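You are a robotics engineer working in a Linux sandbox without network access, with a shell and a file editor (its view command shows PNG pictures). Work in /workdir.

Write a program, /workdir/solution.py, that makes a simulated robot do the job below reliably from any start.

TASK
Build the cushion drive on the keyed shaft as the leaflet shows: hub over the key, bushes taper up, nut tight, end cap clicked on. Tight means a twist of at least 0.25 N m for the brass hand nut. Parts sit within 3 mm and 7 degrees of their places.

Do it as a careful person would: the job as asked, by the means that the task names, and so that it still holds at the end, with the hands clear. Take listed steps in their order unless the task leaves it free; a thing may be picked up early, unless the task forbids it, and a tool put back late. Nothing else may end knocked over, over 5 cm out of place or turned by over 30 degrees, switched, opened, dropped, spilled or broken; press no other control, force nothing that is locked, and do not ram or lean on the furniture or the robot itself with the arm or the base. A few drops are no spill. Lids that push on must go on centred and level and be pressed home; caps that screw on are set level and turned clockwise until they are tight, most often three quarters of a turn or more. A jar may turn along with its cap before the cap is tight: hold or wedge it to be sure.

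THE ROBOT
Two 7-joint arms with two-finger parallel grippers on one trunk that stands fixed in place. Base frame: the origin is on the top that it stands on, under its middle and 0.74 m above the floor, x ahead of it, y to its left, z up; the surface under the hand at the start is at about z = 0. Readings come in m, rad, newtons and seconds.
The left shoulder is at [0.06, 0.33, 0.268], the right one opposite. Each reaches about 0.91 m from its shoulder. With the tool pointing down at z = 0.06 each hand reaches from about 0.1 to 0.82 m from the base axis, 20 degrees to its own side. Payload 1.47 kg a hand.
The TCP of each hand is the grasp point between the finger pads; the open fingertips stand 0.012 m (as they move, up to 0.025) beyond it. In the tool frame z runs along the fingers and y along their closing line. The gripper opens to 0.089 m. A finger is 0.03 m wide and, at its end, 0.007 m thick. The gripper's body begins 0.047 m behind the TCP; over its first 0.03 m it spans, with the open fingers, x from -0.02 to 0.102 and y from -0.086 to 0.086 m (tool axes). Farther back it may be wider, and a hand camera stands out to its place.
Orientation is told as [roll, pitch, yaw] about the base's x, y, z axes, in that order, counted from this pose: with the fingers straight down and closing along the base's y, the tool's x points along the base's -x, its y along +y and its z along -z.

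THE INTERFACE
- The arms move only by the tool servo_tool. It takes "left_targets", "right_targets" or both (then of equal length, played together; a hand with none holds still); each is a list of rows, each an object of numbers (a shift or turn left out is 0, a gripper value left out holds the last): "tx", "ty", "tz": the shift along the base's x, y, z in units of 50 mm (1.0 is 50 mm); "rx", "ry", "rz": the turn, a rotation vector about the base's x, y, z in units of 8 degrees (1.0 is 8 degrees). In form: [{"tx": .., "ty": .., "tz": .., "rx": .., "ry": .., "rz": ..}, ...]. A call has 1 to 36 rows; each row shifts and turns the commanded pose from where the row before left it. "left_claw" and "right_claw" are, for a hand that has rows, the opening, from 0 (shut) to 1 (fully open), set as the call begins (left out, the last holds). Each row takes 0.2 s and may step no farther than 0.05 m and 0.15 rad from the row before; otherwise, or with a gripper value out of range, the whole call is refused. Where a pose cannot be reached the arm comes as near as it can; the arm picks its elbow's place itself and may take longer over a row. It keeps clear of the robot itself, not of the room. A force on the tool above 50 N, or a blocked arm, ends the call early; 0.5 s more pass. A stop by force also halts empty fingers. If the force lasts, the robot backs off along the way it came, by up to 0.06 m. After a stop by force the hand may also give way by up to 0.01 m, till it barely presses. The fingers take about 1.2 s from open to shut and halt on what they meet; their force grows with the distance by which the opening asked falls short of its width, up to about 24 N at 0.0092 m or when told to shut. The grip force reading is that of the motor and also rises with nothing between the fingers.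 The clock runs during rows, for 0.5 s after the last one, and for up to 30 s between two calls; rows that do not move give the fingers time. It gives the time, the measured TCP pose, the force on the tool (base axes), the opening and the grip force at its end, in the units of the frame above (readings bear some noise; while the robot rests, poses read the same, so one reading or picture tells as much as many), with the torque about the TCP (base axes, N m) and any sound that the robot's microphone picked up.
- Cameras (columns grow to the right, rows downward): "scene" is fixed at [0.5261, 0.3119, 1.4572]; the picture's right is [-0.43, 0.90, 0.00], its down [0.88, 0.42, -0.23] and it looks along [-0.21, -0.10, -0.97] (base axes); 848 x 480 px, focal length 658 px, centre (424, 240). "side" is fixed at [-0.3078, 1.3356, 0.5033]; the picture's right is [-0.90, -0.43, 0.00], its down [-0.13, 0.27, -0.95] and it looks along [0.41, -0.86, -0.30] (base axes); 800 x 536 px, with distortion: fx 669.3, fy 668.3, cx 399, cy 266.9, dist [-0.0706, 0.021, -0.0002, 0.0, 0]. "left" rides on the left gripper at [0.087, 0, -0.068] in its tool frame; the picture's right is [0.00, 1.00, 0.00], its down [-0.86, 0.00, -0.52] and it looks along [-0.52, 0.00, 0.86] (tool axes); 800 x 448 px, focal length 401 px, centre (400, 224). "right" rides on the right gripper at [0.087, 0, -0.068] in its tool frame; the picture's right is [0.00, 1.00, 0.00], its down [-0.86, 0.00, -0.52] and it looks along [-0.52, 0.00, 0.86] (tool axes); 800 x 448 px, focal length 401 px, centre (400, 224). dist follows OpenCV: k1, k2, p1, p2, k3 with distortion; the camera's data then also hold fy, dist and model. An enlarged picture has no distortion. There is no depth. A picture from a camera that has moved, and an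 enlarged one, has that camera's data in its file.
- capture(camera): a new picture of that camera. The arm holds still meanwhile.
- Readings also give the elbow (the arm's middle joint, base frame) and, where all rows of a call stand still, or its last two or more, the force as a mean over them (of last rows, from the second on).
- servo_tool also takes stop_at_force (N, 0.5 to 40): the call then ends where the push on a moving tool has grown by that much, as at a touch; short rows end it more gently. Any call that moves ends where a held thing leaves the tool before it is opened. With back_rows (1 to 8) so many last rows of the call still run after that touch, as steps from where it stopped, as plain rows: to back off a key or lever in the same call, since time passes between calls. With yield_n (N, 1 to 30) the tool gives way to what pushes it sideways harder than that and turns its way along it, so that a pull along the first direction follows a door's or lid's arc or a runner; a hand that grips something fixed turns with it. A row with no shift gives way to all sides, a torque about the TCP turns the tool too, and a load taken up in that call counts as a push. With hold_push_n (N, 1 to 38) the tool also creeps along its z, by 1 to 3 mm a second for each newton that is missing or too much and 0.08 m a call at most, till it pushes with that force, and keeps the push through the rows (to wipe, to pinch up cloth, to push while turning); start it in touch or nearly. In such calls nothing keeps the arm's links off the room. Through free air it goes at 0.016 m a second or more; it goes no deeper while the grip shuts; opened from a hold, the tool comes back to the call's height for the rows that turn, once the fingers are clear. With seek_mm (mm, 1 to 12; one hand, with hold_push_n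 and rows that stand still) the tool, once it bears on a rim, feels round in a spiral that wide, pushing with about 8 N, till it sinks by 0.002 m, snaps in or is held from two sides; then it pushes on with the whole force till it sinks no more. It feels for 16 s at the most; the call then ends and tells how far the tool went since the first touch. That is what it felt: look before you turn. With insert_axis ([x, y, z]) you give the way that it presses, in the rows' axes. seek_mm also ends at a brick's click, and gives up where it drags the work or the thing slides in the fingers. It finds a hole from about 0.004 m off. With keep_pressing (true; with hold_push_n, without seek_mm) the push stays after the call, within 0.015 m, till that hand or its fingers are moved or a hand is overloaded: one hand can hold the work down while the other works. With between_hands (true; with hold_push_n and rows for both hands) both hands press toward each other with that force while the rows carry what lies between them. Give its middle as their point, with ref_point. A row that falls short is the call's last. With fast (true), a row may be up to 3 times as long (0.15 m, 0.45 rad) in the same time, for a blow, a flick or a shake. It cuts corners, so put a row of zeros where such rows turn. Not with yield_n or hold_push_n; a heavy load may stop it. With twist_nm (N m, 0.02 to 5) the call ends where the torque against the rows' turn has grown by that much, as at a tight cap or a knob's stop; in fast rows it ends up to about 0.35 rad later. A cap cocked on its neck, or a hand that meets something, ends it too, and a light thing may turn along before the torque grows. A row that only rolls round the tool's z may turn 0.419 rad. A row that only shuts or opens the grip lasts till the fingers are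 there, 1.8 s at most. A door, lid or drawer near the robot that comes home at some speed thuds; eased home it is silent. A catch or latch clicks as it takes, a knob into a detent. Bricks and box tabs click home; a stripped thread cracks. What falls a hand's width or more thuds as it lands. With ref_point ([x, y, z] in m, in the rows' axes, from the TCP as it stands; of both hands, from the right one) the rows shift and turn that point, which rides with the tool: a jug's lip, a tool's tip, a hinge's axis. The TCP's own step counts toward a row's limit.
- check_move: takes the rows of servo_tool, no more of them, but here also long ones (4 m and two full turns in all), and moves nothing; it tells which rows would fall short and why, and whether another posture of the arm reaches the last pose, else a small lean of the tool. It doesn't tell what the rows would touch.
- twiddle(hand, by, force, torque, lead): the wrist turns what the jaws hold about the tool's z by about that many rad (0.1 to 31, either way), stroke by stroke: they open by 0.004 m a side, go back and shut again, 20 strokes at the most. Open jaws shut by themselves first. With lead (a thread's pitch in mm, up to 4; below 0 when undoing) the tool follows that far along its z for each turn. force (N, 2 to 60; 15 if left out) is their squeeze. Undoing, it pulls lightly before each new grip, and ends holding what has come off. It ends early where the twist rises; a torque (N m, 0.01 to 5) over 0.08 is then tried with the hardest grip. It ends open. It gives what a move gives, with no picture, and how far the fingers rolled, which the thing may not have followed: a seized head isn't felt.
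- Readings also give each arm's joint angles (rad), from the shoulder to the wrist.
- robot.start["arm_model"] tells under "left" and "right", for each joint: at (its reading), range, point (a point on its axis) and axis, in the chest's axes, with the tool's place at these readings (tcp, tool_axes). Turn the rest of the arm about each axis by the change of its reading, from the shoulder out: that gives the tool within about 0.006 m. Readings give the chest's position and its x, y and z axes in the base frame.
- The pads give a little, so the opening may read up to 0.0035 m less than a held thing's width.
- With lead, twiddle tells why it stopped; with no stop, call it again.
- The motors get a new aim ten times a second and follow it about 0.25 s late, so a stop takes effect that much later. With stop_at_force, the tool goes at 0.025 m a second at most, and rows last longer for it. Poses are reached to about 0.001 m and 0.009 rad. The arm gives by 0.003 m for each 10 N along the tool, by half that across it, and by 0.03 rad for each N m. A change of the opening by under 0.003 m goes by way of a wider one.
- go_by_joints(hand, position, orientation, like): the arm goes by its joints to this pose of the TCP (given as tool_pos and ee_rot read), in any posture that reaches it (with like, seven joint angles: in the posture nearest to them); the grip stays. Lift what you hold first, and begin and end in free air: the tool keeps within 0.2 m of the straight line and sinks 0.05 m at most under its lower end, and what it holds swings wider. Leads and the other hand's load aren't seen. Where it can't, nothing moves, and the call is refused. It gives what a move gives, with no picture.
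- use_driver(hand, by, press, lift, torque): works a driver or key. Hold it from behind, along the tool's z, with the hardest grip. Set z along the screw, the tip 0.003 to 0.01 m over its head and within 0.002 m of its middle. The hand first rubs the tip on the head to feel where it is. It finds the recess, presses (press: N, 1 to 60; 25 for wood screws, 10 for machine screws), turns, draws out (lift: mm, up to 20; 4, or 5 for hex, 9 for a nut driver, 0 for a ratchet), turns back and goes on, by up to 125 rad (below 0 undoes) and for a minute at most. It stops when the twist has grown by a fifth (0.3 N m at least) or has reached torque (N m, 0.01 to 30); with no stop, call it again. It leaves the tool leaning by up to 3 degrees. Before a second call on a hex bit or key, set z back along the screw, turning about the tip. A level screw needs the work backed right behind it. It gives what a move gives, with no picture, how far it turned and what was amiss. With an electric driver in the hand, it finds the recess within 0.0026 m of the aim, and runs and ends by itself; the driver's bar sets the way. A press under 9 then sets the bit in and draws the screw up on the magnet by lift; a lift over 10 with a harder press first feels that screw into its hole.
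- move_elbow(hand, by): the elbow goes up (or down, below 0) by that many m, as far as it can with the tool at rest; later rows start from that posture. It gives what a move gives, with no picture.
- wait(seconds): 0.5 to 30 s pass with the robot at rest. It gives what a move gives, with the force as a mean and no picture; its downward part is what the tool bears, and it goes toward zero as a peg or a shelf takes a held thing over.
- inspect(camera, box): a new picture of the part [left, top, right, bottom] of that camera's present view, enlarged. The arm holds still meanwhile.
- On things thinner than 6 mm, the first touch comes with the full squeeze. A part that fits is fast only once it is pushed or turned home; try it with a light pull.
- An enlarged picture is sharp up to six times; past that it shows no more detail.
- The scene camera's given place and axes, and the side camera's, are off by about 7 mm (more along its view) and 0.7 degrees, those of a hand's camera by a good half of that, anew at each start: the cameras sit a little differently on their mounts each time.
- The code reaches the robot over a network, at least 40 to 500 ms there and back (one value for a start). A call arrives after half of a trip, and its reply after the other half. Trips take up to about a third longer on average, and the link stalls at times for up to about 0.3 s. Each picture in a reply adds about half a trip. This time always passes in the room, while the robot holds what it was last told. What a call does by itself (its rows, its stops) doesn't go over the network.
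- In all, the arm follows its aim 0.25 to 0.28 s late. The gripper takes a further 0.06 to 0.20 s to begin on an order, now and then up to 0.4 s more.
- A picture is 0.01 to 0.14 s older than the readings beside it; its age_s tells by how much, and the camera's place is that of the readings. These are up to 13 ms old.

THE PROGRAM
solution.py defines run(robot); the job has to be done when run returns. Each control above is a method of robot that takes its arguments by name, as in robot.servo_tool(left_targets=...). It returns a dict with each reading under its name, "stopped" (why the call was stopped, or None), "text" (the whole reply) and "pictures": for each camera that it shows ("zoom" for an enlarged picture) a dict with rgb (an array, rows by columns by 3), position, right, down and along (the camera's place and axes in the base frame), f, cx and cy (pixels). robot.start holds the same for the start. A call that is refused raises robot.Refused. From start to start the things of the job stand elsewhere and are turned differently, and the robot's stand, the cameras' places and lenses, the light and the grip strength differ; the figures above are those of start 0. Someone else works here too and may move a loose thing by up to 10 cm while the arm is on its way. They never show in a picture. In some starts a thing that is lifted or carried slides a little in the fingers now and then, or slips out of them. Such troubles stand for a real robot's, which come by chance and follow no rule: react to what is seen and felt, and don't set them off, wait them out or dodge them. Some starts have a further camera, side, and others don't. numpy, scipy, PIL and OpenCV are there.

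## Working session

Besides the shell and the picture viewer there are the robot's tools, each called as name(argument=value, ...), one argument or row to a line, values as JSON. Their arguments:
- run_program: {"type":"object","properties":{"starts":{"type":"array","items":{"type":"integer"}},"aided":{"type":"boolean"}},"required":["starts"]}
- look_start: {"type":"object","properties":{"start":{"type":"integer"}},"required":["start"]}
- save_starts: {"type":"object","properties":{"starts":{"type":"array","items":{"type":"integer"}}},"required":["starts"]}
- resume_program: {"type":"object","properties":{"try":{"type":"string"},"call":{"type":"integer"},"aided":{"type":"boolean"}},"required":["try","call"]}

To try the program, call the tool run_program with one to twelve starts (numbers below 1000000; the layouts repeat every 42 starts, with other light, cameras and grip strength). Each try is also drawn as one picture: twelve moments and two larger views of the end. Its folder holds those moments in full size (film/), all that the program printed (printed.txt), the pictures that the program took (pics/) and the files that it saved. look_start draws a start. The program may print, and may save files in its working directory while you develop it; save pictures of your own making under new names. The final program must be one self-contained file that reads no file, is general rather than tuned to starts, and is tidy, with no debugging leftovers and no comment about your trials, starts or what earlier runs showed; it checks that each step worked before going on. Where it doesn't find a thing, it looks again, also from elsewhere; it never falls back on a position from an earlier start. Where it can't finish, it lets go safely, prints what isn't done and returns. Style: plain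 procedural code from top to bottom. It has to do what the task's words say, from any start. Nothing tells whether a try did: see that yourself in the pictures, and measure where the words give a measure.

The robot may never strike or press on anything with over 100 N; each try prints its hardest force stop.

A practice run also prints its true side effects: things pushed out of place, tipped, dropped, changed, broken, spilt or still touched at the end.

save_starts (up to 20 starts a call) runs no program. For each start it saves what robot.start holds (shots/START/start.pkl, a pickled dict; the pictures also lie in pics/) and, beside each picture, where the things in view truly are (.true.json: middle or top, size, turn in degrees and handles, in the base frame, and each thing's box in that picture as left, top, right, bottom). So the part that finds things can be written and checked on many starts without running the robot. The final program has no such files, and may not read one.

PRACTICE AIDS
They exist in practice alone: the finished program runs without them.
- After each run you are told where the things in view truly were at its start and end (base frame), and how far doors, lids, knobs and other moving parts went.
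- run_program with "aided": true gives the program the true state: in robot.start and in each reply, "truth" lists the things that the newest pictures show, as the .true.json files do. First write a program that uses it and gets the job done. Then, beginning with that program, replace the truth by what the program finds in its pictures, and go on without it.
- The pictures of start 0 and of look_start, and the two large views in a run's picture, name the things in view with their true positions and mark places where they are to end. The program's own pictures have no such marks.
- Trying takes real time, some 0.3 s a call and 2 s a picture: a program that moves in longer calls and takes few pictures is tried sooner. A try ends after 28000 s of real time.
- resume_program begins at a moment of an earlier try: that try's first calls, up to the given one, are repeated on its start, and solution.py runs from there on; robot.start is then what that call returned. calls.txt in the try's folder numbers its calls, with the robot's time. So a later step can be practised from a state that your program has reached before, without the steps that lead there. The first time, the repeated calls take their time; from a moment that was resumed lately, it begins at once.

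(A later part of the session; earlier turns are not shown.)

```bash
cd /workdir/dev; ls; wc -l src/*; cat build.sh
```

```text
base.py
build.sh
bushes.pkl
cal0.py
col.py
dims.py
dv.py
e1.py
e10.py
e2.py
e3.py
e4.py
e5.py
e6.py
e7.py
e8.py
e9.py
ed.py
fake.py
fixd.py
grips.pkl
hcases.py
hooks.py
kin.py
lay.png
lg.sh
lint.py
m0.png
m1.png
m1.txt
m2.png
m2.txt
m_left0.npy
mkres.py
mont.py
o0.txt
o1.txt
odd.py
p_cap1.py
p_elb.py
p_first.py
p_flip.py
p_hubdrop.py
p_inject.py
p_none.py
p_nut1.py
p_nut2.py
p_park.py
p_probe.py
p_res.py
p_survey.py
p_wob.py
slips.py
sol.py
src
src_013
src_017
src_021
src_026
src_027
src_028
src_029
src_030
src_033
src_037
t.png
t.py
t1.png
t1.py
t102.py
t107.py
t2.py
t28.py
t2b.py
t3.py
t4.py
t5.py
t6.py
t63.py
t70.py
t97.py
t97b.py
t97c.py
t_a.png
tall.py
tall_a.txt
tall_b.txt
tcal.py
tcapdim.py
tchain.py
tcham.py
tcover.py
tcrop.py
tdbg.py
tdim2.py
tends.py
tends2.py
tends3.py
tends4.py
tends5.py
tfar.py
tfind.py
tfind_after.txt
tfind_before.txt
tfix.py
tflip.py
tflip2.py
tfore.py
tfore2.py
tgrip.py
tgrip2.py
th_a.txt
th_b.txt
theld.py
theld2.py
theld3.py
theld4.py
theld5.py
theld6.py
theld7.py
thub.py
tins.py
tinsp.py
tmaps.py
tmass.py
tmem.py
tnut0.py
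tnut1.py
tnutdim.py
tparts.py
tplan.py
tplan2.py
tpost.py
tprobe.py
tprobe2.py
tprobe3.py
tref.py
truth.py
tseat.py
tseat2.py
tshow.py
tshowheld.py
tsp.py
tstart.py
tstate.py
unw2.py
unwrap.py
vm.py
way.txt
  215 src/10_shapes.py
  146 src/20_vision.py
  380 src/30_find.py
  335 src/40_arm.py
  236 src/50_plan.py
  173 src/60_job.py
  450 src/70_handle.py
 1935 total
#!/bin/bash
cd /workdir; cat dev/src/*.py > dev/sol.py
if [ "$1" = final ]; then cp dev/sol.py solution.py; elif [ -n "$1" ]; then cat dev/sol.py dev/hooks.py $1 > solution.py; fi
```

```bash
cd /workdir/dev; cat src/10_shapes.py src/50_plan.py
```

```text
"""Build the cushion drive: hub, pins, bushes, sleeve, pulley, washer, spacer, nut and cap."""
import re

import cv2
import numpy as np
from scipy import ndimage
from scipy.optimize import least_squares
from scipy.spatial.transform import Rotation

MM = 0.001
UP = np.array([0.0, 0.0, 1.0])

# ---------------------------------------------------------------- shapes

# Outlines of the turned parts: (radius, height) in mm, up the outside and down the bore.
OUTLINE = {
    "shaft": [(0, 16), (20, 16), (20, 26.3), (10, 26.3), (10, 95), (8.5, 96.5), (4.6, 96.5), (4.6, 125.5),
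              (3.9, 126), (3.9, 128.4), (0, 128.4)],
    "hub": [(10.3, 0), (52.8, 0), (52.8, 7.8), (17, 8), (17, 45.9), (16.4, 46.5), (11.3, 46.5), (10.3, 45.4)],
    "pin": [(0, 0), (3.7, 0), (4.9, 1.2), (4.9, 7.4), (9, 7.4), (9, 11.2), (6, 11.4), (6, 34.3), (4.8, 35.5),
            (0, 35.5)],
    "bush": [(7, 0.1), (11, 0.1), (11, 17), (9, 21), (6.8, 21), (6.3, 20.5), (6.3, 0.9)],
    "sleeve": [(17.3, 0.3), (26, 0.3), (26, 4), (21, 4), (21, 37.2), (20.4, 37.8), (18.2, 37.8), (17.3, 37)],
    "pulley": [(23.5, 0), (64.6, 0), (65.6, 1.2), (65.6, 3.5), (58.5, 9.7), (65.6, 16), (65.6, 18), (26.9, 18),
               (26.9, 32), (26, 33), (21.3, 32.8), (21.3, 2.2)],
    "washer": [(11.6, 0), (26, 0), (26, 7.4), (25.4, 8), (11.3, 8), (10.3, 7), (10.3, 1.3)],
    "spacer": [(12.5, 0), (14.6, 0), (15.9, 1.4), (15.9, 16.5), (15.4, 17), (11.2, 17), (10.3, 16), (10.3, 2.8)],
    "nut": [(5.9, 0), (13.6, 0), (14, 4.2), (19.8, 4.2), (19.8, 16.4), (5.7, 16.4), (5.1, 15.8), (5.1, 0.8)],
    "cap": [(5.8, 0), (9.5, 0), (9.5, 13.5), (5.6, 16.7), (0, 16.7), (0, 12), (5.1, 12), (5.1, 0.8)],
    "stand": [(0, 0), (64, 0), (64, 12), (47, 14), (47, 140), (58, 160), (58, 320), (0, 320)],
    "post": [(0, 0), (50, 0), (50, 45), (40, 45), (40, 95), (0, 95)],
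    "pole": [(0, 0), (18, 0), (18, 500), (0, 500)],
}
HEIGHT = {kind: max(z for _, z in line) * MM for kind, line in OUTLINE.items()}
RADIUS = {kind: max(r for r, _ in line) * MM for kind, line in OUTLINE.items()}
EITHER_WAY = ("washer", "spacer")
# The six holes of hub and pulley: radius, chamfer and height of their face, in mm.
HOLES = {"hub": (5.2, 0.6, 8), "pulley": (11.7, 0.1, 18)}
HOLE_CIRCLE = 0.042
HOLE_ANGLES = np.radians(np.arange(30, 360, 60))
# In the leaflet's order: the height of each part's foot when it is home, and where it first has to fit.
SEAT = {"hub": 0.0277, "pin": 0.0283, "bush": 0.0395, "sleeve": 0.0357, "pulley": 0.0397, "washer": 0.0742,
        "spacer": 0.0822, "nut": 0.108, "cap": 0.120}
ENTRY = {"hub": 0.0965, "pin": 0.0357, "bush": 0.0638, "sleeve": 0.0742, "pulley": 0.0735, "washer": 0.0965,
         "spacer": 0.0965, "nut": 0.1284, "cap": 0.1284}
# Fixtures are boxes (low corner, high corner) in their own frames; the wall's frame is at the shaft.
BOXES = {
    "shaft": np.array([[-65, -75, 0], [65, 75, 16]]) * MM,
    "rack": np.array([[-18, -148.5, 0], [18, 148.5, 14.5]]) * MM,
    "leaflet": np.array([[0, -210, 5], [150, 210, 302]]) * MM,
    "stand": np.array([[-100, -35, 0], [0, 35, 55]]) * MM,
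    "post": np.array([[-135, -32, 82], [64, 32, 112]]) * MM,
    "wall": np.array([[460, -1500, 0], [800, 1500, 1500]]) * MM,
}
SCREWS = np.array([[x, y, 17] for x in (-53, 53) for y in (-63, 63)]) * MM
CELL, RIM = 0.25, 75
# The gripper's palm, body, control box, camera, camera stalk and wrist, in the tool frame.
BODY = np.array([[[-20, -48, -77], [20, 48, -47]], [[-36, -50, -170], [36, 50, -77]],
                 [[-58, -20, -116], [-30, 20, -80]], [[74, -14, -96], [108, 14, -60]],
                 [[36, -8, -125], [80, 8, -88]], [[-48, -48, -300], [48, 48, -170]]]) * MM


def unit(vector):
    return vector / (np.linalg.norm(vector, axis=-1, keepdims=True) + 1e-12)


def turn(vector):
    return Rotation.from_rotvec(vector).as_matrix()


def turn_between(first, second):
    return Rotation.from_matrix(second @ np.swapaxes(first, -1, -2)).as_rotvec()


def wrap(angle, period=2 * np.pi):
    return (angle + period / 2) % period - period / 2


def level(angle):
    return np.stack([np.cos(angle), np.sin(angle), 0 * np.asarray(angle)], -1)


def heading(vector):
    return np.arctan2(vector[..., 1], vector[..., 0])


def make_thing(kind, place, axes=np.eye(3)):
    """A thing's frame lies in the middle of its foot, with z along its axis."""
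    return {"kind": kind, "p": np.array(place, float), "R": axes}


def middle(thing):
    return thing["p"] + thing["R"][:, 2] * HEIGHT[thing["kind"]] / 2


def flipped(thing):
    """A part end for end."""
    return {**thing, "p": 2 * middle(thing) - thing["p"], "R": thing["R"] * [1, -1, -1]}


def tilt_of(thing):
    return np.arccos(np.clip(thing["R"][2, 2], -1, 1))


def corners(low, high):
    return np.stack(np.meshgrid(*np.column_stack([low, high])), -1).reshape(-1, 3)


def distance_table(kind):
    """Signed distance to a part's outline over (height, radius)."""
    line = np.array(OUTLINE[kind], float)
    line[line[:, 0] == 0, 0] = -2
    size = ((line.max(0) + [RIM, 2 * RIM]) / CELL).astype(int)
    solid = np.zeros(size[::-1], np.uint8)
    cv2.fillPoly(solid, [np.round((line + [0, RIM]) / CELL).astype(np.int32)], 1)
    return (ndimage.distance_transform_edt(1 - solid) - ndimage.distance_transform_edt(solid) + solid) * CELL * MM


DISTANCE = {kind: distance_table(kind) for kind in OUTLINE}


def box_distance(points, low, high):
    out = np.maximum(low - points, points - high)
    return np.linalg.norm(np.maximum(out, 0), axis=-1) + np.minimum(out.max(-1), 0)


def distance_to(thing, points):
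    """Signed distance from points to a thing."""
    kind = thing["kind"]
    local = (points - thing["p"]) @ thing["R"]
    if kind not in OUTLINE:
        return box_distance(local, *BOXES[kind])
    table = DISTANCE[kind]
    radius = np.hypot(local[..., 0], local[..., 1])
    row = np.clip((local[..., 2] / MM + RIM) / CELL + 0.5, 0, table.shape[0] - 1).astype(int)
    column = np.minimum(radius / MM / CELL + 0.5, table.shape[1] - 1).astype(int)
    distance = table[row, column]
    if kind in HOLES:
        angle = wrap(heading(local) - HOLE_ANGLES[0], np.pi / 3)
        off = np.hypot(radius * np.cos(angle) - HOLE_CIRCLE, radius * np.sin(angle))
        distance = np.maximum(distance, (HOLES[kind][0] + HOLES[kind][1] / 2) * MM - off)
    if kind in BOXES:
        distance = np.minimum(distance, box_distance(local, *BOXES[kind]))
    return distance


def ring(radius, height, centre=(0, 0, 0)):
    """Points and tangents of a level circle, sizes in mm."""
    angle = np.linspace(0, 2 * np.pi, int(np.clip(radius * 4, 20, 72)), endpoint=False)
    return np.hstack([(level(angle) * radius + UP * height) * MM + centre, level(angle + np.pi / 2)])


def stroke(start, end, count):
    """Points and tangents of a straight edge."""
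    start, end = np.array(start, float), np.array(end, float)
    points = start + (np.arange(count)[:, None] + 0.5) / count * (end - start)
    return np.hstack([points, np.tile(unit(end - start), (count, 1))])


def frame_edges(ends, count):
    return [stroke(ends[i - 1], ends[i], count) for i in range(len(ends))]


def fixed_edges(kind):
    """The creases of a thing, as points and tangents in its own frame."""
    edges = [ring(r, z) for r, z in OUTLINE.get(kind, []) if r > 0]
    if kind in HOLES:
        radius, chamfer, face = HOLES[kind]
        for centre in level(HOLE_ANGLES) * HOLE_CIRCLE:
            edges += [ring(radius + chamfer, face, centre), ring(radius, face - chamfer, centre)]
    if kind in BOXES:
        (x0, y0, z0), (x1, y1, z1) = BOXES[kind]
        if kind == "leaflet":
            edges += frame_edges([(x0, y0, z0), (x0, y1, z0), (x0, y1, z1), (x0, y0, z1)], 60)
        else:
            edges += frame_edges([(x0, y0, z1), (x1, y0, z1), (x1, y1, z1), (x0, y1, z1)], 30)
    if kind == "shaft":
        edges += [ring(r, 0, screw) for screw in SCREWS for r in (2.3, 4.3)]
    return np.vstack(edges)


EDGES = {kind: fixed_edges(kind) for kind in {**OUTLINE, **BOXES}}


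def outline_edges(thing, eye):
    """Creases and silhouette lines of a thing as seen from a point, in the base frame."""
    seen_from = (eye - thing["p"]) @ thing["R"]
    away, bearing = np.hypot(*seen_from[:2]), heading(seen_from)
    edges = [EDGES[thing["kind"]]]
    line = np.array(OUTLINE.get(thing["kind"], [(0, 0)])) * MM
    for (r0, z0), (r1, z1) in zip(line[:-1], line[1:]):
        if z1 - z0 > 3 * MM:
            cosine = (r0 + (r1 - r0) / (z1 - z0) * (seen_from[2] - z0)) / (away + 1e-9)
            if abs(cosine) < 0.9:
                for side in level(bearing + np.array([-1, 1]) * np.arccos(cosine)):
                    count = int(min((z1 - z0) / (1.2 * MM), 24))
                    edges.append(stroke(side * r0 + UP * z0, side * r1 + UP * z1, count))
    edges = np.vstack(edges)
    return edges[:, :3] @ thing["R"].T + thing["p"], edges[:, 3:] @ thing["R"].T


def tip_reach(width):
    """How far the fingertips stand beyond the TCP at this opening."""
    return -0.030 + np.sqrt(0.055 ** 2 - (width / 2 - 0.009) ** 2)


def finger_boxes(width):
    """Pads, finger backs and links as boxes in the tool frame."""
    half, tip = width / 2, tip_reach(width)
    boxes = np.array([[[-0.015, half, tip - 0.045], [0.015, half + 0.007, tip]],
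                      [[-0.012, half + 0.005, tip - 0.06], [0.012, half + 0.014, tip - 0.012]],
                      [[-0.015, half + 0.004, tip - 0.075], [0.015, half + 0.024, tip - 0.042]],
                      [[-0.008, half + 0.01, tip - 0.095], [0.008, half / 1.25 + 0.051, tip - 0.06]]])
    return np.vstack([boxes, np.sort(boxes * [1, -1, 1], axis=1)])



# ---------------------------------------------------------------- planning

# The face by which a part is held: its radius and its lowest and highest point, in mm.
FACE = {"hub": (17, 33, 46), "pin": (6, 12, 34.3), "bush": (11, 1, 17), "sleeve": (21, 26, 37),
        "pulley": (26.9, 23.5, 32), "washer": (26, 0.5, 7.5), "spacer": (15.9, 2, 16.5), "nut": (19.6, 4.2, 16.4),
        "cap": (9.5, 1, 13.5)}
# The turn after which a part fits its place again; parts not named fit at any turn.
PERIOD = {"hub": 360, "pulley": 60}
YAWS = np.arange(0, 360, 15)
YAW_TURNS = turn(np.radians(YAWS)[:, None] * UP)
STEEPEST = np.radians(62)
# A squat part that has to be turned over is let go this far over the bench, to make room for the fingers.
DROP = 0.005
SIGHT_LINE = np.linspace(CAMERA, [0.025, 0, -0.005], 12)


def nearer_hand(point):
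    return "left" if point[1] > 0 else "right"


def grip_width(part):
    return HEIGHT[part["kind"]] if part.get("endwise") else 2 * FACE[part["kind"]][0] * MM


def holds_of(kind):
    """For each pitch of the tool against a part: the tool's axes, its places in the part's frame and their costs."""
    if kind not in STATE["holds"]:
        radius, low, high = np.array(FACE[kind]) * MM
        line = np.linspace(low, high, 50)[:, None] * UP
        tip, fingers = tip_reach(2 * radius), hand_points(2 * radius + 0.003)
        fingers = fingers[(fingers[:, 1] >= 0) & (fingers[:, 2] > -0.07)]
        tips = grid(0.024, 0.0015, [[0.55, 0, 0], UP]) + UP * (low + high) / 2
        STATE["holds"][kind] = []
        for pitch in np.radians(np.arange(-180, 180, 10)):
            axes = tool_axes(0, pitch)
            local, places = (line - tips[:, None]) @ axes, tips - axes[:, 2] * tip
            touch = (abs(local[..., 0]) < 0.014) & (local[..., 2] < -0.0005) & (local[..., 2] > -0.03)
            length = touch.mean(1) * (high - low)
            enough = min(0.014, high - low)
            fits = length > 0.3 * enough
            fits[fits] = distance_to(make_thing(kind, [0, 0, 0]), fingers @ axes.T + places[fits, None]).min(1) > 0.0011
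            costs = 4 * np.maximum(1 - length / enough, 0) ** 2 + length / 0.1 + abs(tips[:, 0]) / 0.02
            STATE["holds"][kind].append((axes, places[fits], costs[fits]))
    return STATE["holds"][kind]


def squared_up(part):
    """A round part with its frame turned so that y lies level."""
    axis = part["R"][:, 2]
    if part["kind"] in PERIOD:
        return part
    if abs(axis[2]) > 0.9999:
        axis = part["p"] - SHOULDER[nearer_hand(part["p"])]
    return {**part, "R": turn(UP * heading(axis)) @ turn([0, tilt_of(part), 0])}


def likely_holds(part, seat, coaxial):
    """A few holds at each pitch that keep the fingers off the ground at both ends: (least cost, cost, place, axes)."""
    holds, pad = [], corners(*finger_boxes(grip_width(part))[0])
    for axes, places, costs in holds_of(part["kind"]):
        pads, leans, room = pad @ axes.T + places[:, None], [], 1.0
        for thing in (part, seat):
            ups = thing["R"][2] @ YAW_TURNS
            up = ups[(ups @ axes[:, 2]).argmin()]
            leans.append(np.arccos(np.clip(-up @ axes[:, 2], -1, 1)))
            lowest = (EDGES[part["kind"]][:, :3] @ up).min()
            under = np.clip(thing["p"][2] + lowest - floor_at(middle(thing), STATE["things"]), 0, DROP)
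            room = np.minimum(room, (pads @ up).min(1) - lowest + under)
        fits = (room > 0.0012) & ((abs(places[:, 0]) < 1e-4) & (axes[2, 2] < -0.999) | (not coaxial))
        if max(leans) < STEEPEST and fits.any():
            costs = np.where(fits, costs + np.maximum(1 - room / 0.004, 0), np.inf)
            choices = {(costs + places @ (axes[:, 2] * shallow)).argmin()
                       for shallow in (0, 130, [400, 0, 0], [1500, 0, 0], 500 * UP)}
            holds += [(costs[i] + sum(leans), costs[i], places[i], axes) for i in choices]
    return sorted(holds, key=lambda hold: hold[0])


def end_holds(part):
    """Holds across the two ends of a lying part, deep ones and shallow ones, in the same form."""
    holds, line = [], np.array(OUTLINE[part["kind"]]) * MM
    face = min(line[abs(line[:, 1] - end) < 0.5 * MM, 0].max() for end in (0, HEIGHT[part["kind"]]))
    for extra, depth in ((0, min(RADIUS[part["kind"]] - 0.004, 0.008)), (1.5, 0.001), (3, 0.003 - face)):
        for aside in np.arange(-0.012, 0.013, 0.003):
            for yaw in np.radians([90, 82, 98, -90, -82, -98]):
                axes = tool_axes(heading(part["R"][:, 2]) + yaw)
                place = middle(part) + axes @ [aside, 0, depth - tip_reach(grip_width(part))]
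                cost = abs(aside) / 0.02 + 3 * abs(np.cos(yaw)) + extra
                holds.append((cost, cost, (place - part["p"]) @ part["R"], part["R"].T @ axes))
    return sorted(holds, key=lambda hold: hold[0])


def rate_poses(parts, hold, widths, things, wanted):
    """The tool's poses round parts for one hold, with a cost that is endless where the hand doesn't fit."""
    frames = np.vstack([part["R"] @ YAW_TURNS for part in parts])
    places = frames @ hold[0] + np.repeat([part["p"] for part in parts], len(YAWS), 0)
    axes = frames @ hold[1]
    lean = np.arccos(np.clip(-axes[:, 2, 2], -1, 1))
    gaps = np.where((lean < STEEPEST) & (abs(axes[:, 2, 1]) < 0.1), 1.0, 0.0)
    opened = hand_points(widths[-1])
    for foot in SHOULDER.values():
        if np.linalg.norm(parts[0]["p"] - foot) < 0.25:
            away = np.linalg.norm((opened @ axes.transpose(0, 2, 1) + places[:, None] - foot)[..., :2], axis=2)
            gaps *= away.min(1) > STAND_ROOM
    for points, back in ((finger_points(widths[-1]), 0), (hand_points(*widths), 0), (opened, 0.03)):
        fits = gaps > 0.001
        if fits.any():
            gaps[fits] = np.minimum(gaps[fits], clearance(points - UP * back, places[fits], axes[fits], things))
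    hidden = clearance(SIGHT_LINE, places, axes, known("shaft")) < 0.012
    return places, axes, np.where(gaps > 0.001, lean + hidden + 2 * np.maximum(1 - gaps / wanted, 0) ** 2, np.inf)


def alike(places, axes, pose):
    """Which of these poses of the tool are much the same as another one."""
    return (np.linalg.norm(places - pose[0], axis=1) < 0.03) & (np.sum(axes * pose[1], (1, 2)) > 2.9)


def rate_reach(hand, places, axes, costs, banned):
    """Add how hard the poses are for an arm to reach, and their failed grasps; gives the wrist's angles too."""
    costs, wrist = costs + sum(1.5 * alike(places, axes, pose) for pose in STATE["failed"]), np.zeros(len(costs))
    for bad_hand, pose in banned:
        if bad_hand == hand:
            costs[alike(places, axes, pose)] = np.inf
    reach = np.linalg.norm((places - 0.27 * axes[:, :, 2] - SHOULDER[hand])[:, :2], axis=1)
    fits = np.isfinite(costs) & (reach > 0.13) & (reach < 0.68)
    costs[~fits] = np.inf
    if fits.any():
        places, axes, reach = places[fits], axes[fits], reach[fits]
        joints, room = inverse(hand, places, axes)
        (points, spins), pole = forward(hand, joints)[2:], known("pole")[0]
        links = np.linspace(points[:, 3], points[:, 4], 10)
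        from_pole = np.linalg.norm(((links - pole["p"]) @ pole["R"])[..., :2], axis=2).min(0)
        links = np.vstack([links, np.linspace(points[:, 5], points[:, 6], 6)[:4]])
        housing = np.vstack([links[-4:], [points[:, 5] + side * spins[:, 5] for side in (-0.04, 0.04)]])
        swept = np.vstack([links, housing, housing - 0.07 * axes[:, :, 2]])
        from_things = np.min([swept[..., 2]] + [distance_to(thing, swept) for thing in STATE["things"]
                                                if thing["kind"] not in ("stand", "post", "pole")], axis=(0, 1))
        links = np.vstack([links, np.linspace(points[:, 5], places, 6), [places + axes @ CAMERA / 2]])
        from_other = np.linalg.norm((links - SHOULDER[OTHER[hand]])[..., :2], axis=2).min(0)
        clear = ((from_pole > 0.11) & (from_other > OTHER_ROOM) & (from_things > 0.065) & (room > 0.02)
                 & (elbow_room(points, spins) > ELBOW_ROOM))
        costs[fits] += (np.where(clear, 0, np.inf)
                        + 0.04 / np.maximum(room, 0.02) + 0.3 * abs(joints[:, 4]) + abs(reach - 0.3) / 2
                        + 10 * np.maximum(0.2 - reach, 0) + 4 * np.maximum(reach - 0.5, 0)
                        + 10 * np.maximum(0.26 - from_other, 0))
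        wrist[fits] = joints[:, 6]
    return costs, wrist


def plan_transfer(part, seats, banned=(), coaxial=False):
    """Choose hand, pose and opening for taking a part to one of the seats; None where there is no way."""
    width, others, part = grip_width(part), all_but(part), squared_up(part)
    matched = np.tile((YAWS[:, None] - YAWS) % PERIOD.get(part["kind"], 15) == 0, len(seats))
    openings = [(0, [width, width + 0.014]), (0.6, [width, width + 0.007]), (0.8, np.linspace(width, OPEN, 7))]
    best = {"cost": np.inf}
    for least, hold_cost, *hold in end_holds(part) if part.get("endwise") else likely_holds(part, seats[0], coaxial):
        if 1.3 * least + 0.4 > best["cost"]:
            break
        puts, put_costs = None, {}
        for extra, widths in openings:
            if least + extra + 0.4 > best["cost"]:
                break
            picks = rate_poses([part], hold, widths, others, 0.007)
            for hand in SHOULDER:
                pick_cost, pick_wrist = rate_reach(hand, *picks, banned)
                if hold_cost + extra + pick_cost.min() >= best["cost"]:
                    continue
                puts = puts or rate_poses(seats, hold, [width, width + 0.006], others, 0.004)
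                put_cost, put_wrist = put_costs[hand] = put_costs.get(hand) or rate_reach(hand, *puts, banned)
                costs = np.where(matched, pick_cost[:, None] + put_cost, np.inf) + hold_cost + extra
                costs += 0.15 * abs(pick_wrist[:, None] - put_wrist) + 0.3 * STATE["parked"][hand]
                i, j = np.unravel_index(costs.argmin(), costs.shape)
                if costs[i, j] < best["cost"]:
                    best = {"cost": costs[i, j], "hand": hand, "opening": widths[-1], "seats": seats,
                            "pick": (picks[0][i], picks[1][i])}
    return best if "hand" in best else None


def plan_put(hand, part, seats, banned):
    """The best seat for the part in a hand and the tool's pose there; None where there is none."""
    (place, axes), width, frame = tool_pose(hand), grip_width(part), part["R"]
    if part["kind"] not in PERIOD and not part.get("endwise"):
        frame = frame @ turn(UP * (heading(axes[:, 1] @ frame) + np.pi / 2))
    hold = (place - part["p"]) @ frame, frame.T @ axes
    nearly = [{**seat, "p": seat["p"] + UP * 0.002} for seat in seats]
    puts = rate_poses(nearly, hold, [width, width + 0.006], all_but(part), 0.004)
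    costs, wrist = rate_reach(hand, *puts, banned)
    costs += np.where(np.tile(YAWS % PERIOD.get(part["kind"], 15), len(seats)), np.inf, 0)
    best = (costs + 0.15 * abs(wrist - reading(hand, "joint angles")[6])).argmin()
    return (seats[best // len(YAWS)], (puts[0][best], puts[1][best])) if np.isfinite(costs[best]) else None


def resting_places(part, tilt):
    """Roomy places on the bench, within easy reach of one arm or both, for setting a part down at a tilt."""
    spots = grid(0.52, 0.02) + [0.3, 0, 0]
    spots = spots[abs(spots[:, 0] - 0.32) < 0.17]
    room = np.min([distance_to(thing, spots + UP * 0.01) for thing in all_but(part)], axis=0)
    worth = np.minimum(room, 0.09) - 0.03 * np.linalg.norm(spots - part["p"], axis=1)
    awkward = [np.maximum(abs(np.linalg.norm(spots - foot, axis=1) - 0.39) - 0.08, 0) for foot in SHOULDER.values()]
    drop = DROP * (part["kind"] != "pin" and abs(tilt - tilt_of(part)) > 0.5)
    yaws = np.radians(np.arange(0, 360, 45 if 0 < tilt < np.pi or part["kind"] == "hub" else 360))
    return [{**resting(part["kind"], spots[best], tilt, yaw, drop), "drop": drop} for yaw in yaws
            for best in {(worth - penalty).argmax() for penalty in (*awkward, sum(awkward))}]


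def landed(place):
    return {**place, "p": place["p"] - UP * place.get("drop", 0)}


def resting_tilts(kind):
    """Upright, lying and upside down."""
    return 0, np.radians(LYING[kind]), np.pi


def plan_onward(part, banned=(), stages=1):
    """A plan to the drive; with more stages, else to set the part down upright, or else lying."""
    plan = plan_transfer(part, seats_for(part["kind"]), banned, part["kind"] == "nut")
    for tilt in resting_tilts(part["kind"])[:stages - 1]:
        plan = plan or plan_transfer(part, resting_places(part, tilt), banned)
    return plan


def plan_by_bench(part, stages, banned):
    """A plan to set a part down at one of the places from which it is easiest to take onward."""
    places = resting_places(part, resting_tilts(part["kind"])[stages - 1])
    if not plan_transfer(part, places, banned):
        return None
    things, STATE["things"] = STATE["things"], all_but(part)
    plans = [plan_onward(landed(place), banned, stages) for place in places]
    STATE["things"], costs = things, np.array([plan["cost"] if plan else np.inf for plan in plans])
    plan = None
    for limit in (costs.min() + 0.8, np.inf):
        good = [place for place, cost in zip(places, costs) if cost < limit]
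        plan = plan or (plan_transfer(part, good, banned) if good else None)
    return plan
```

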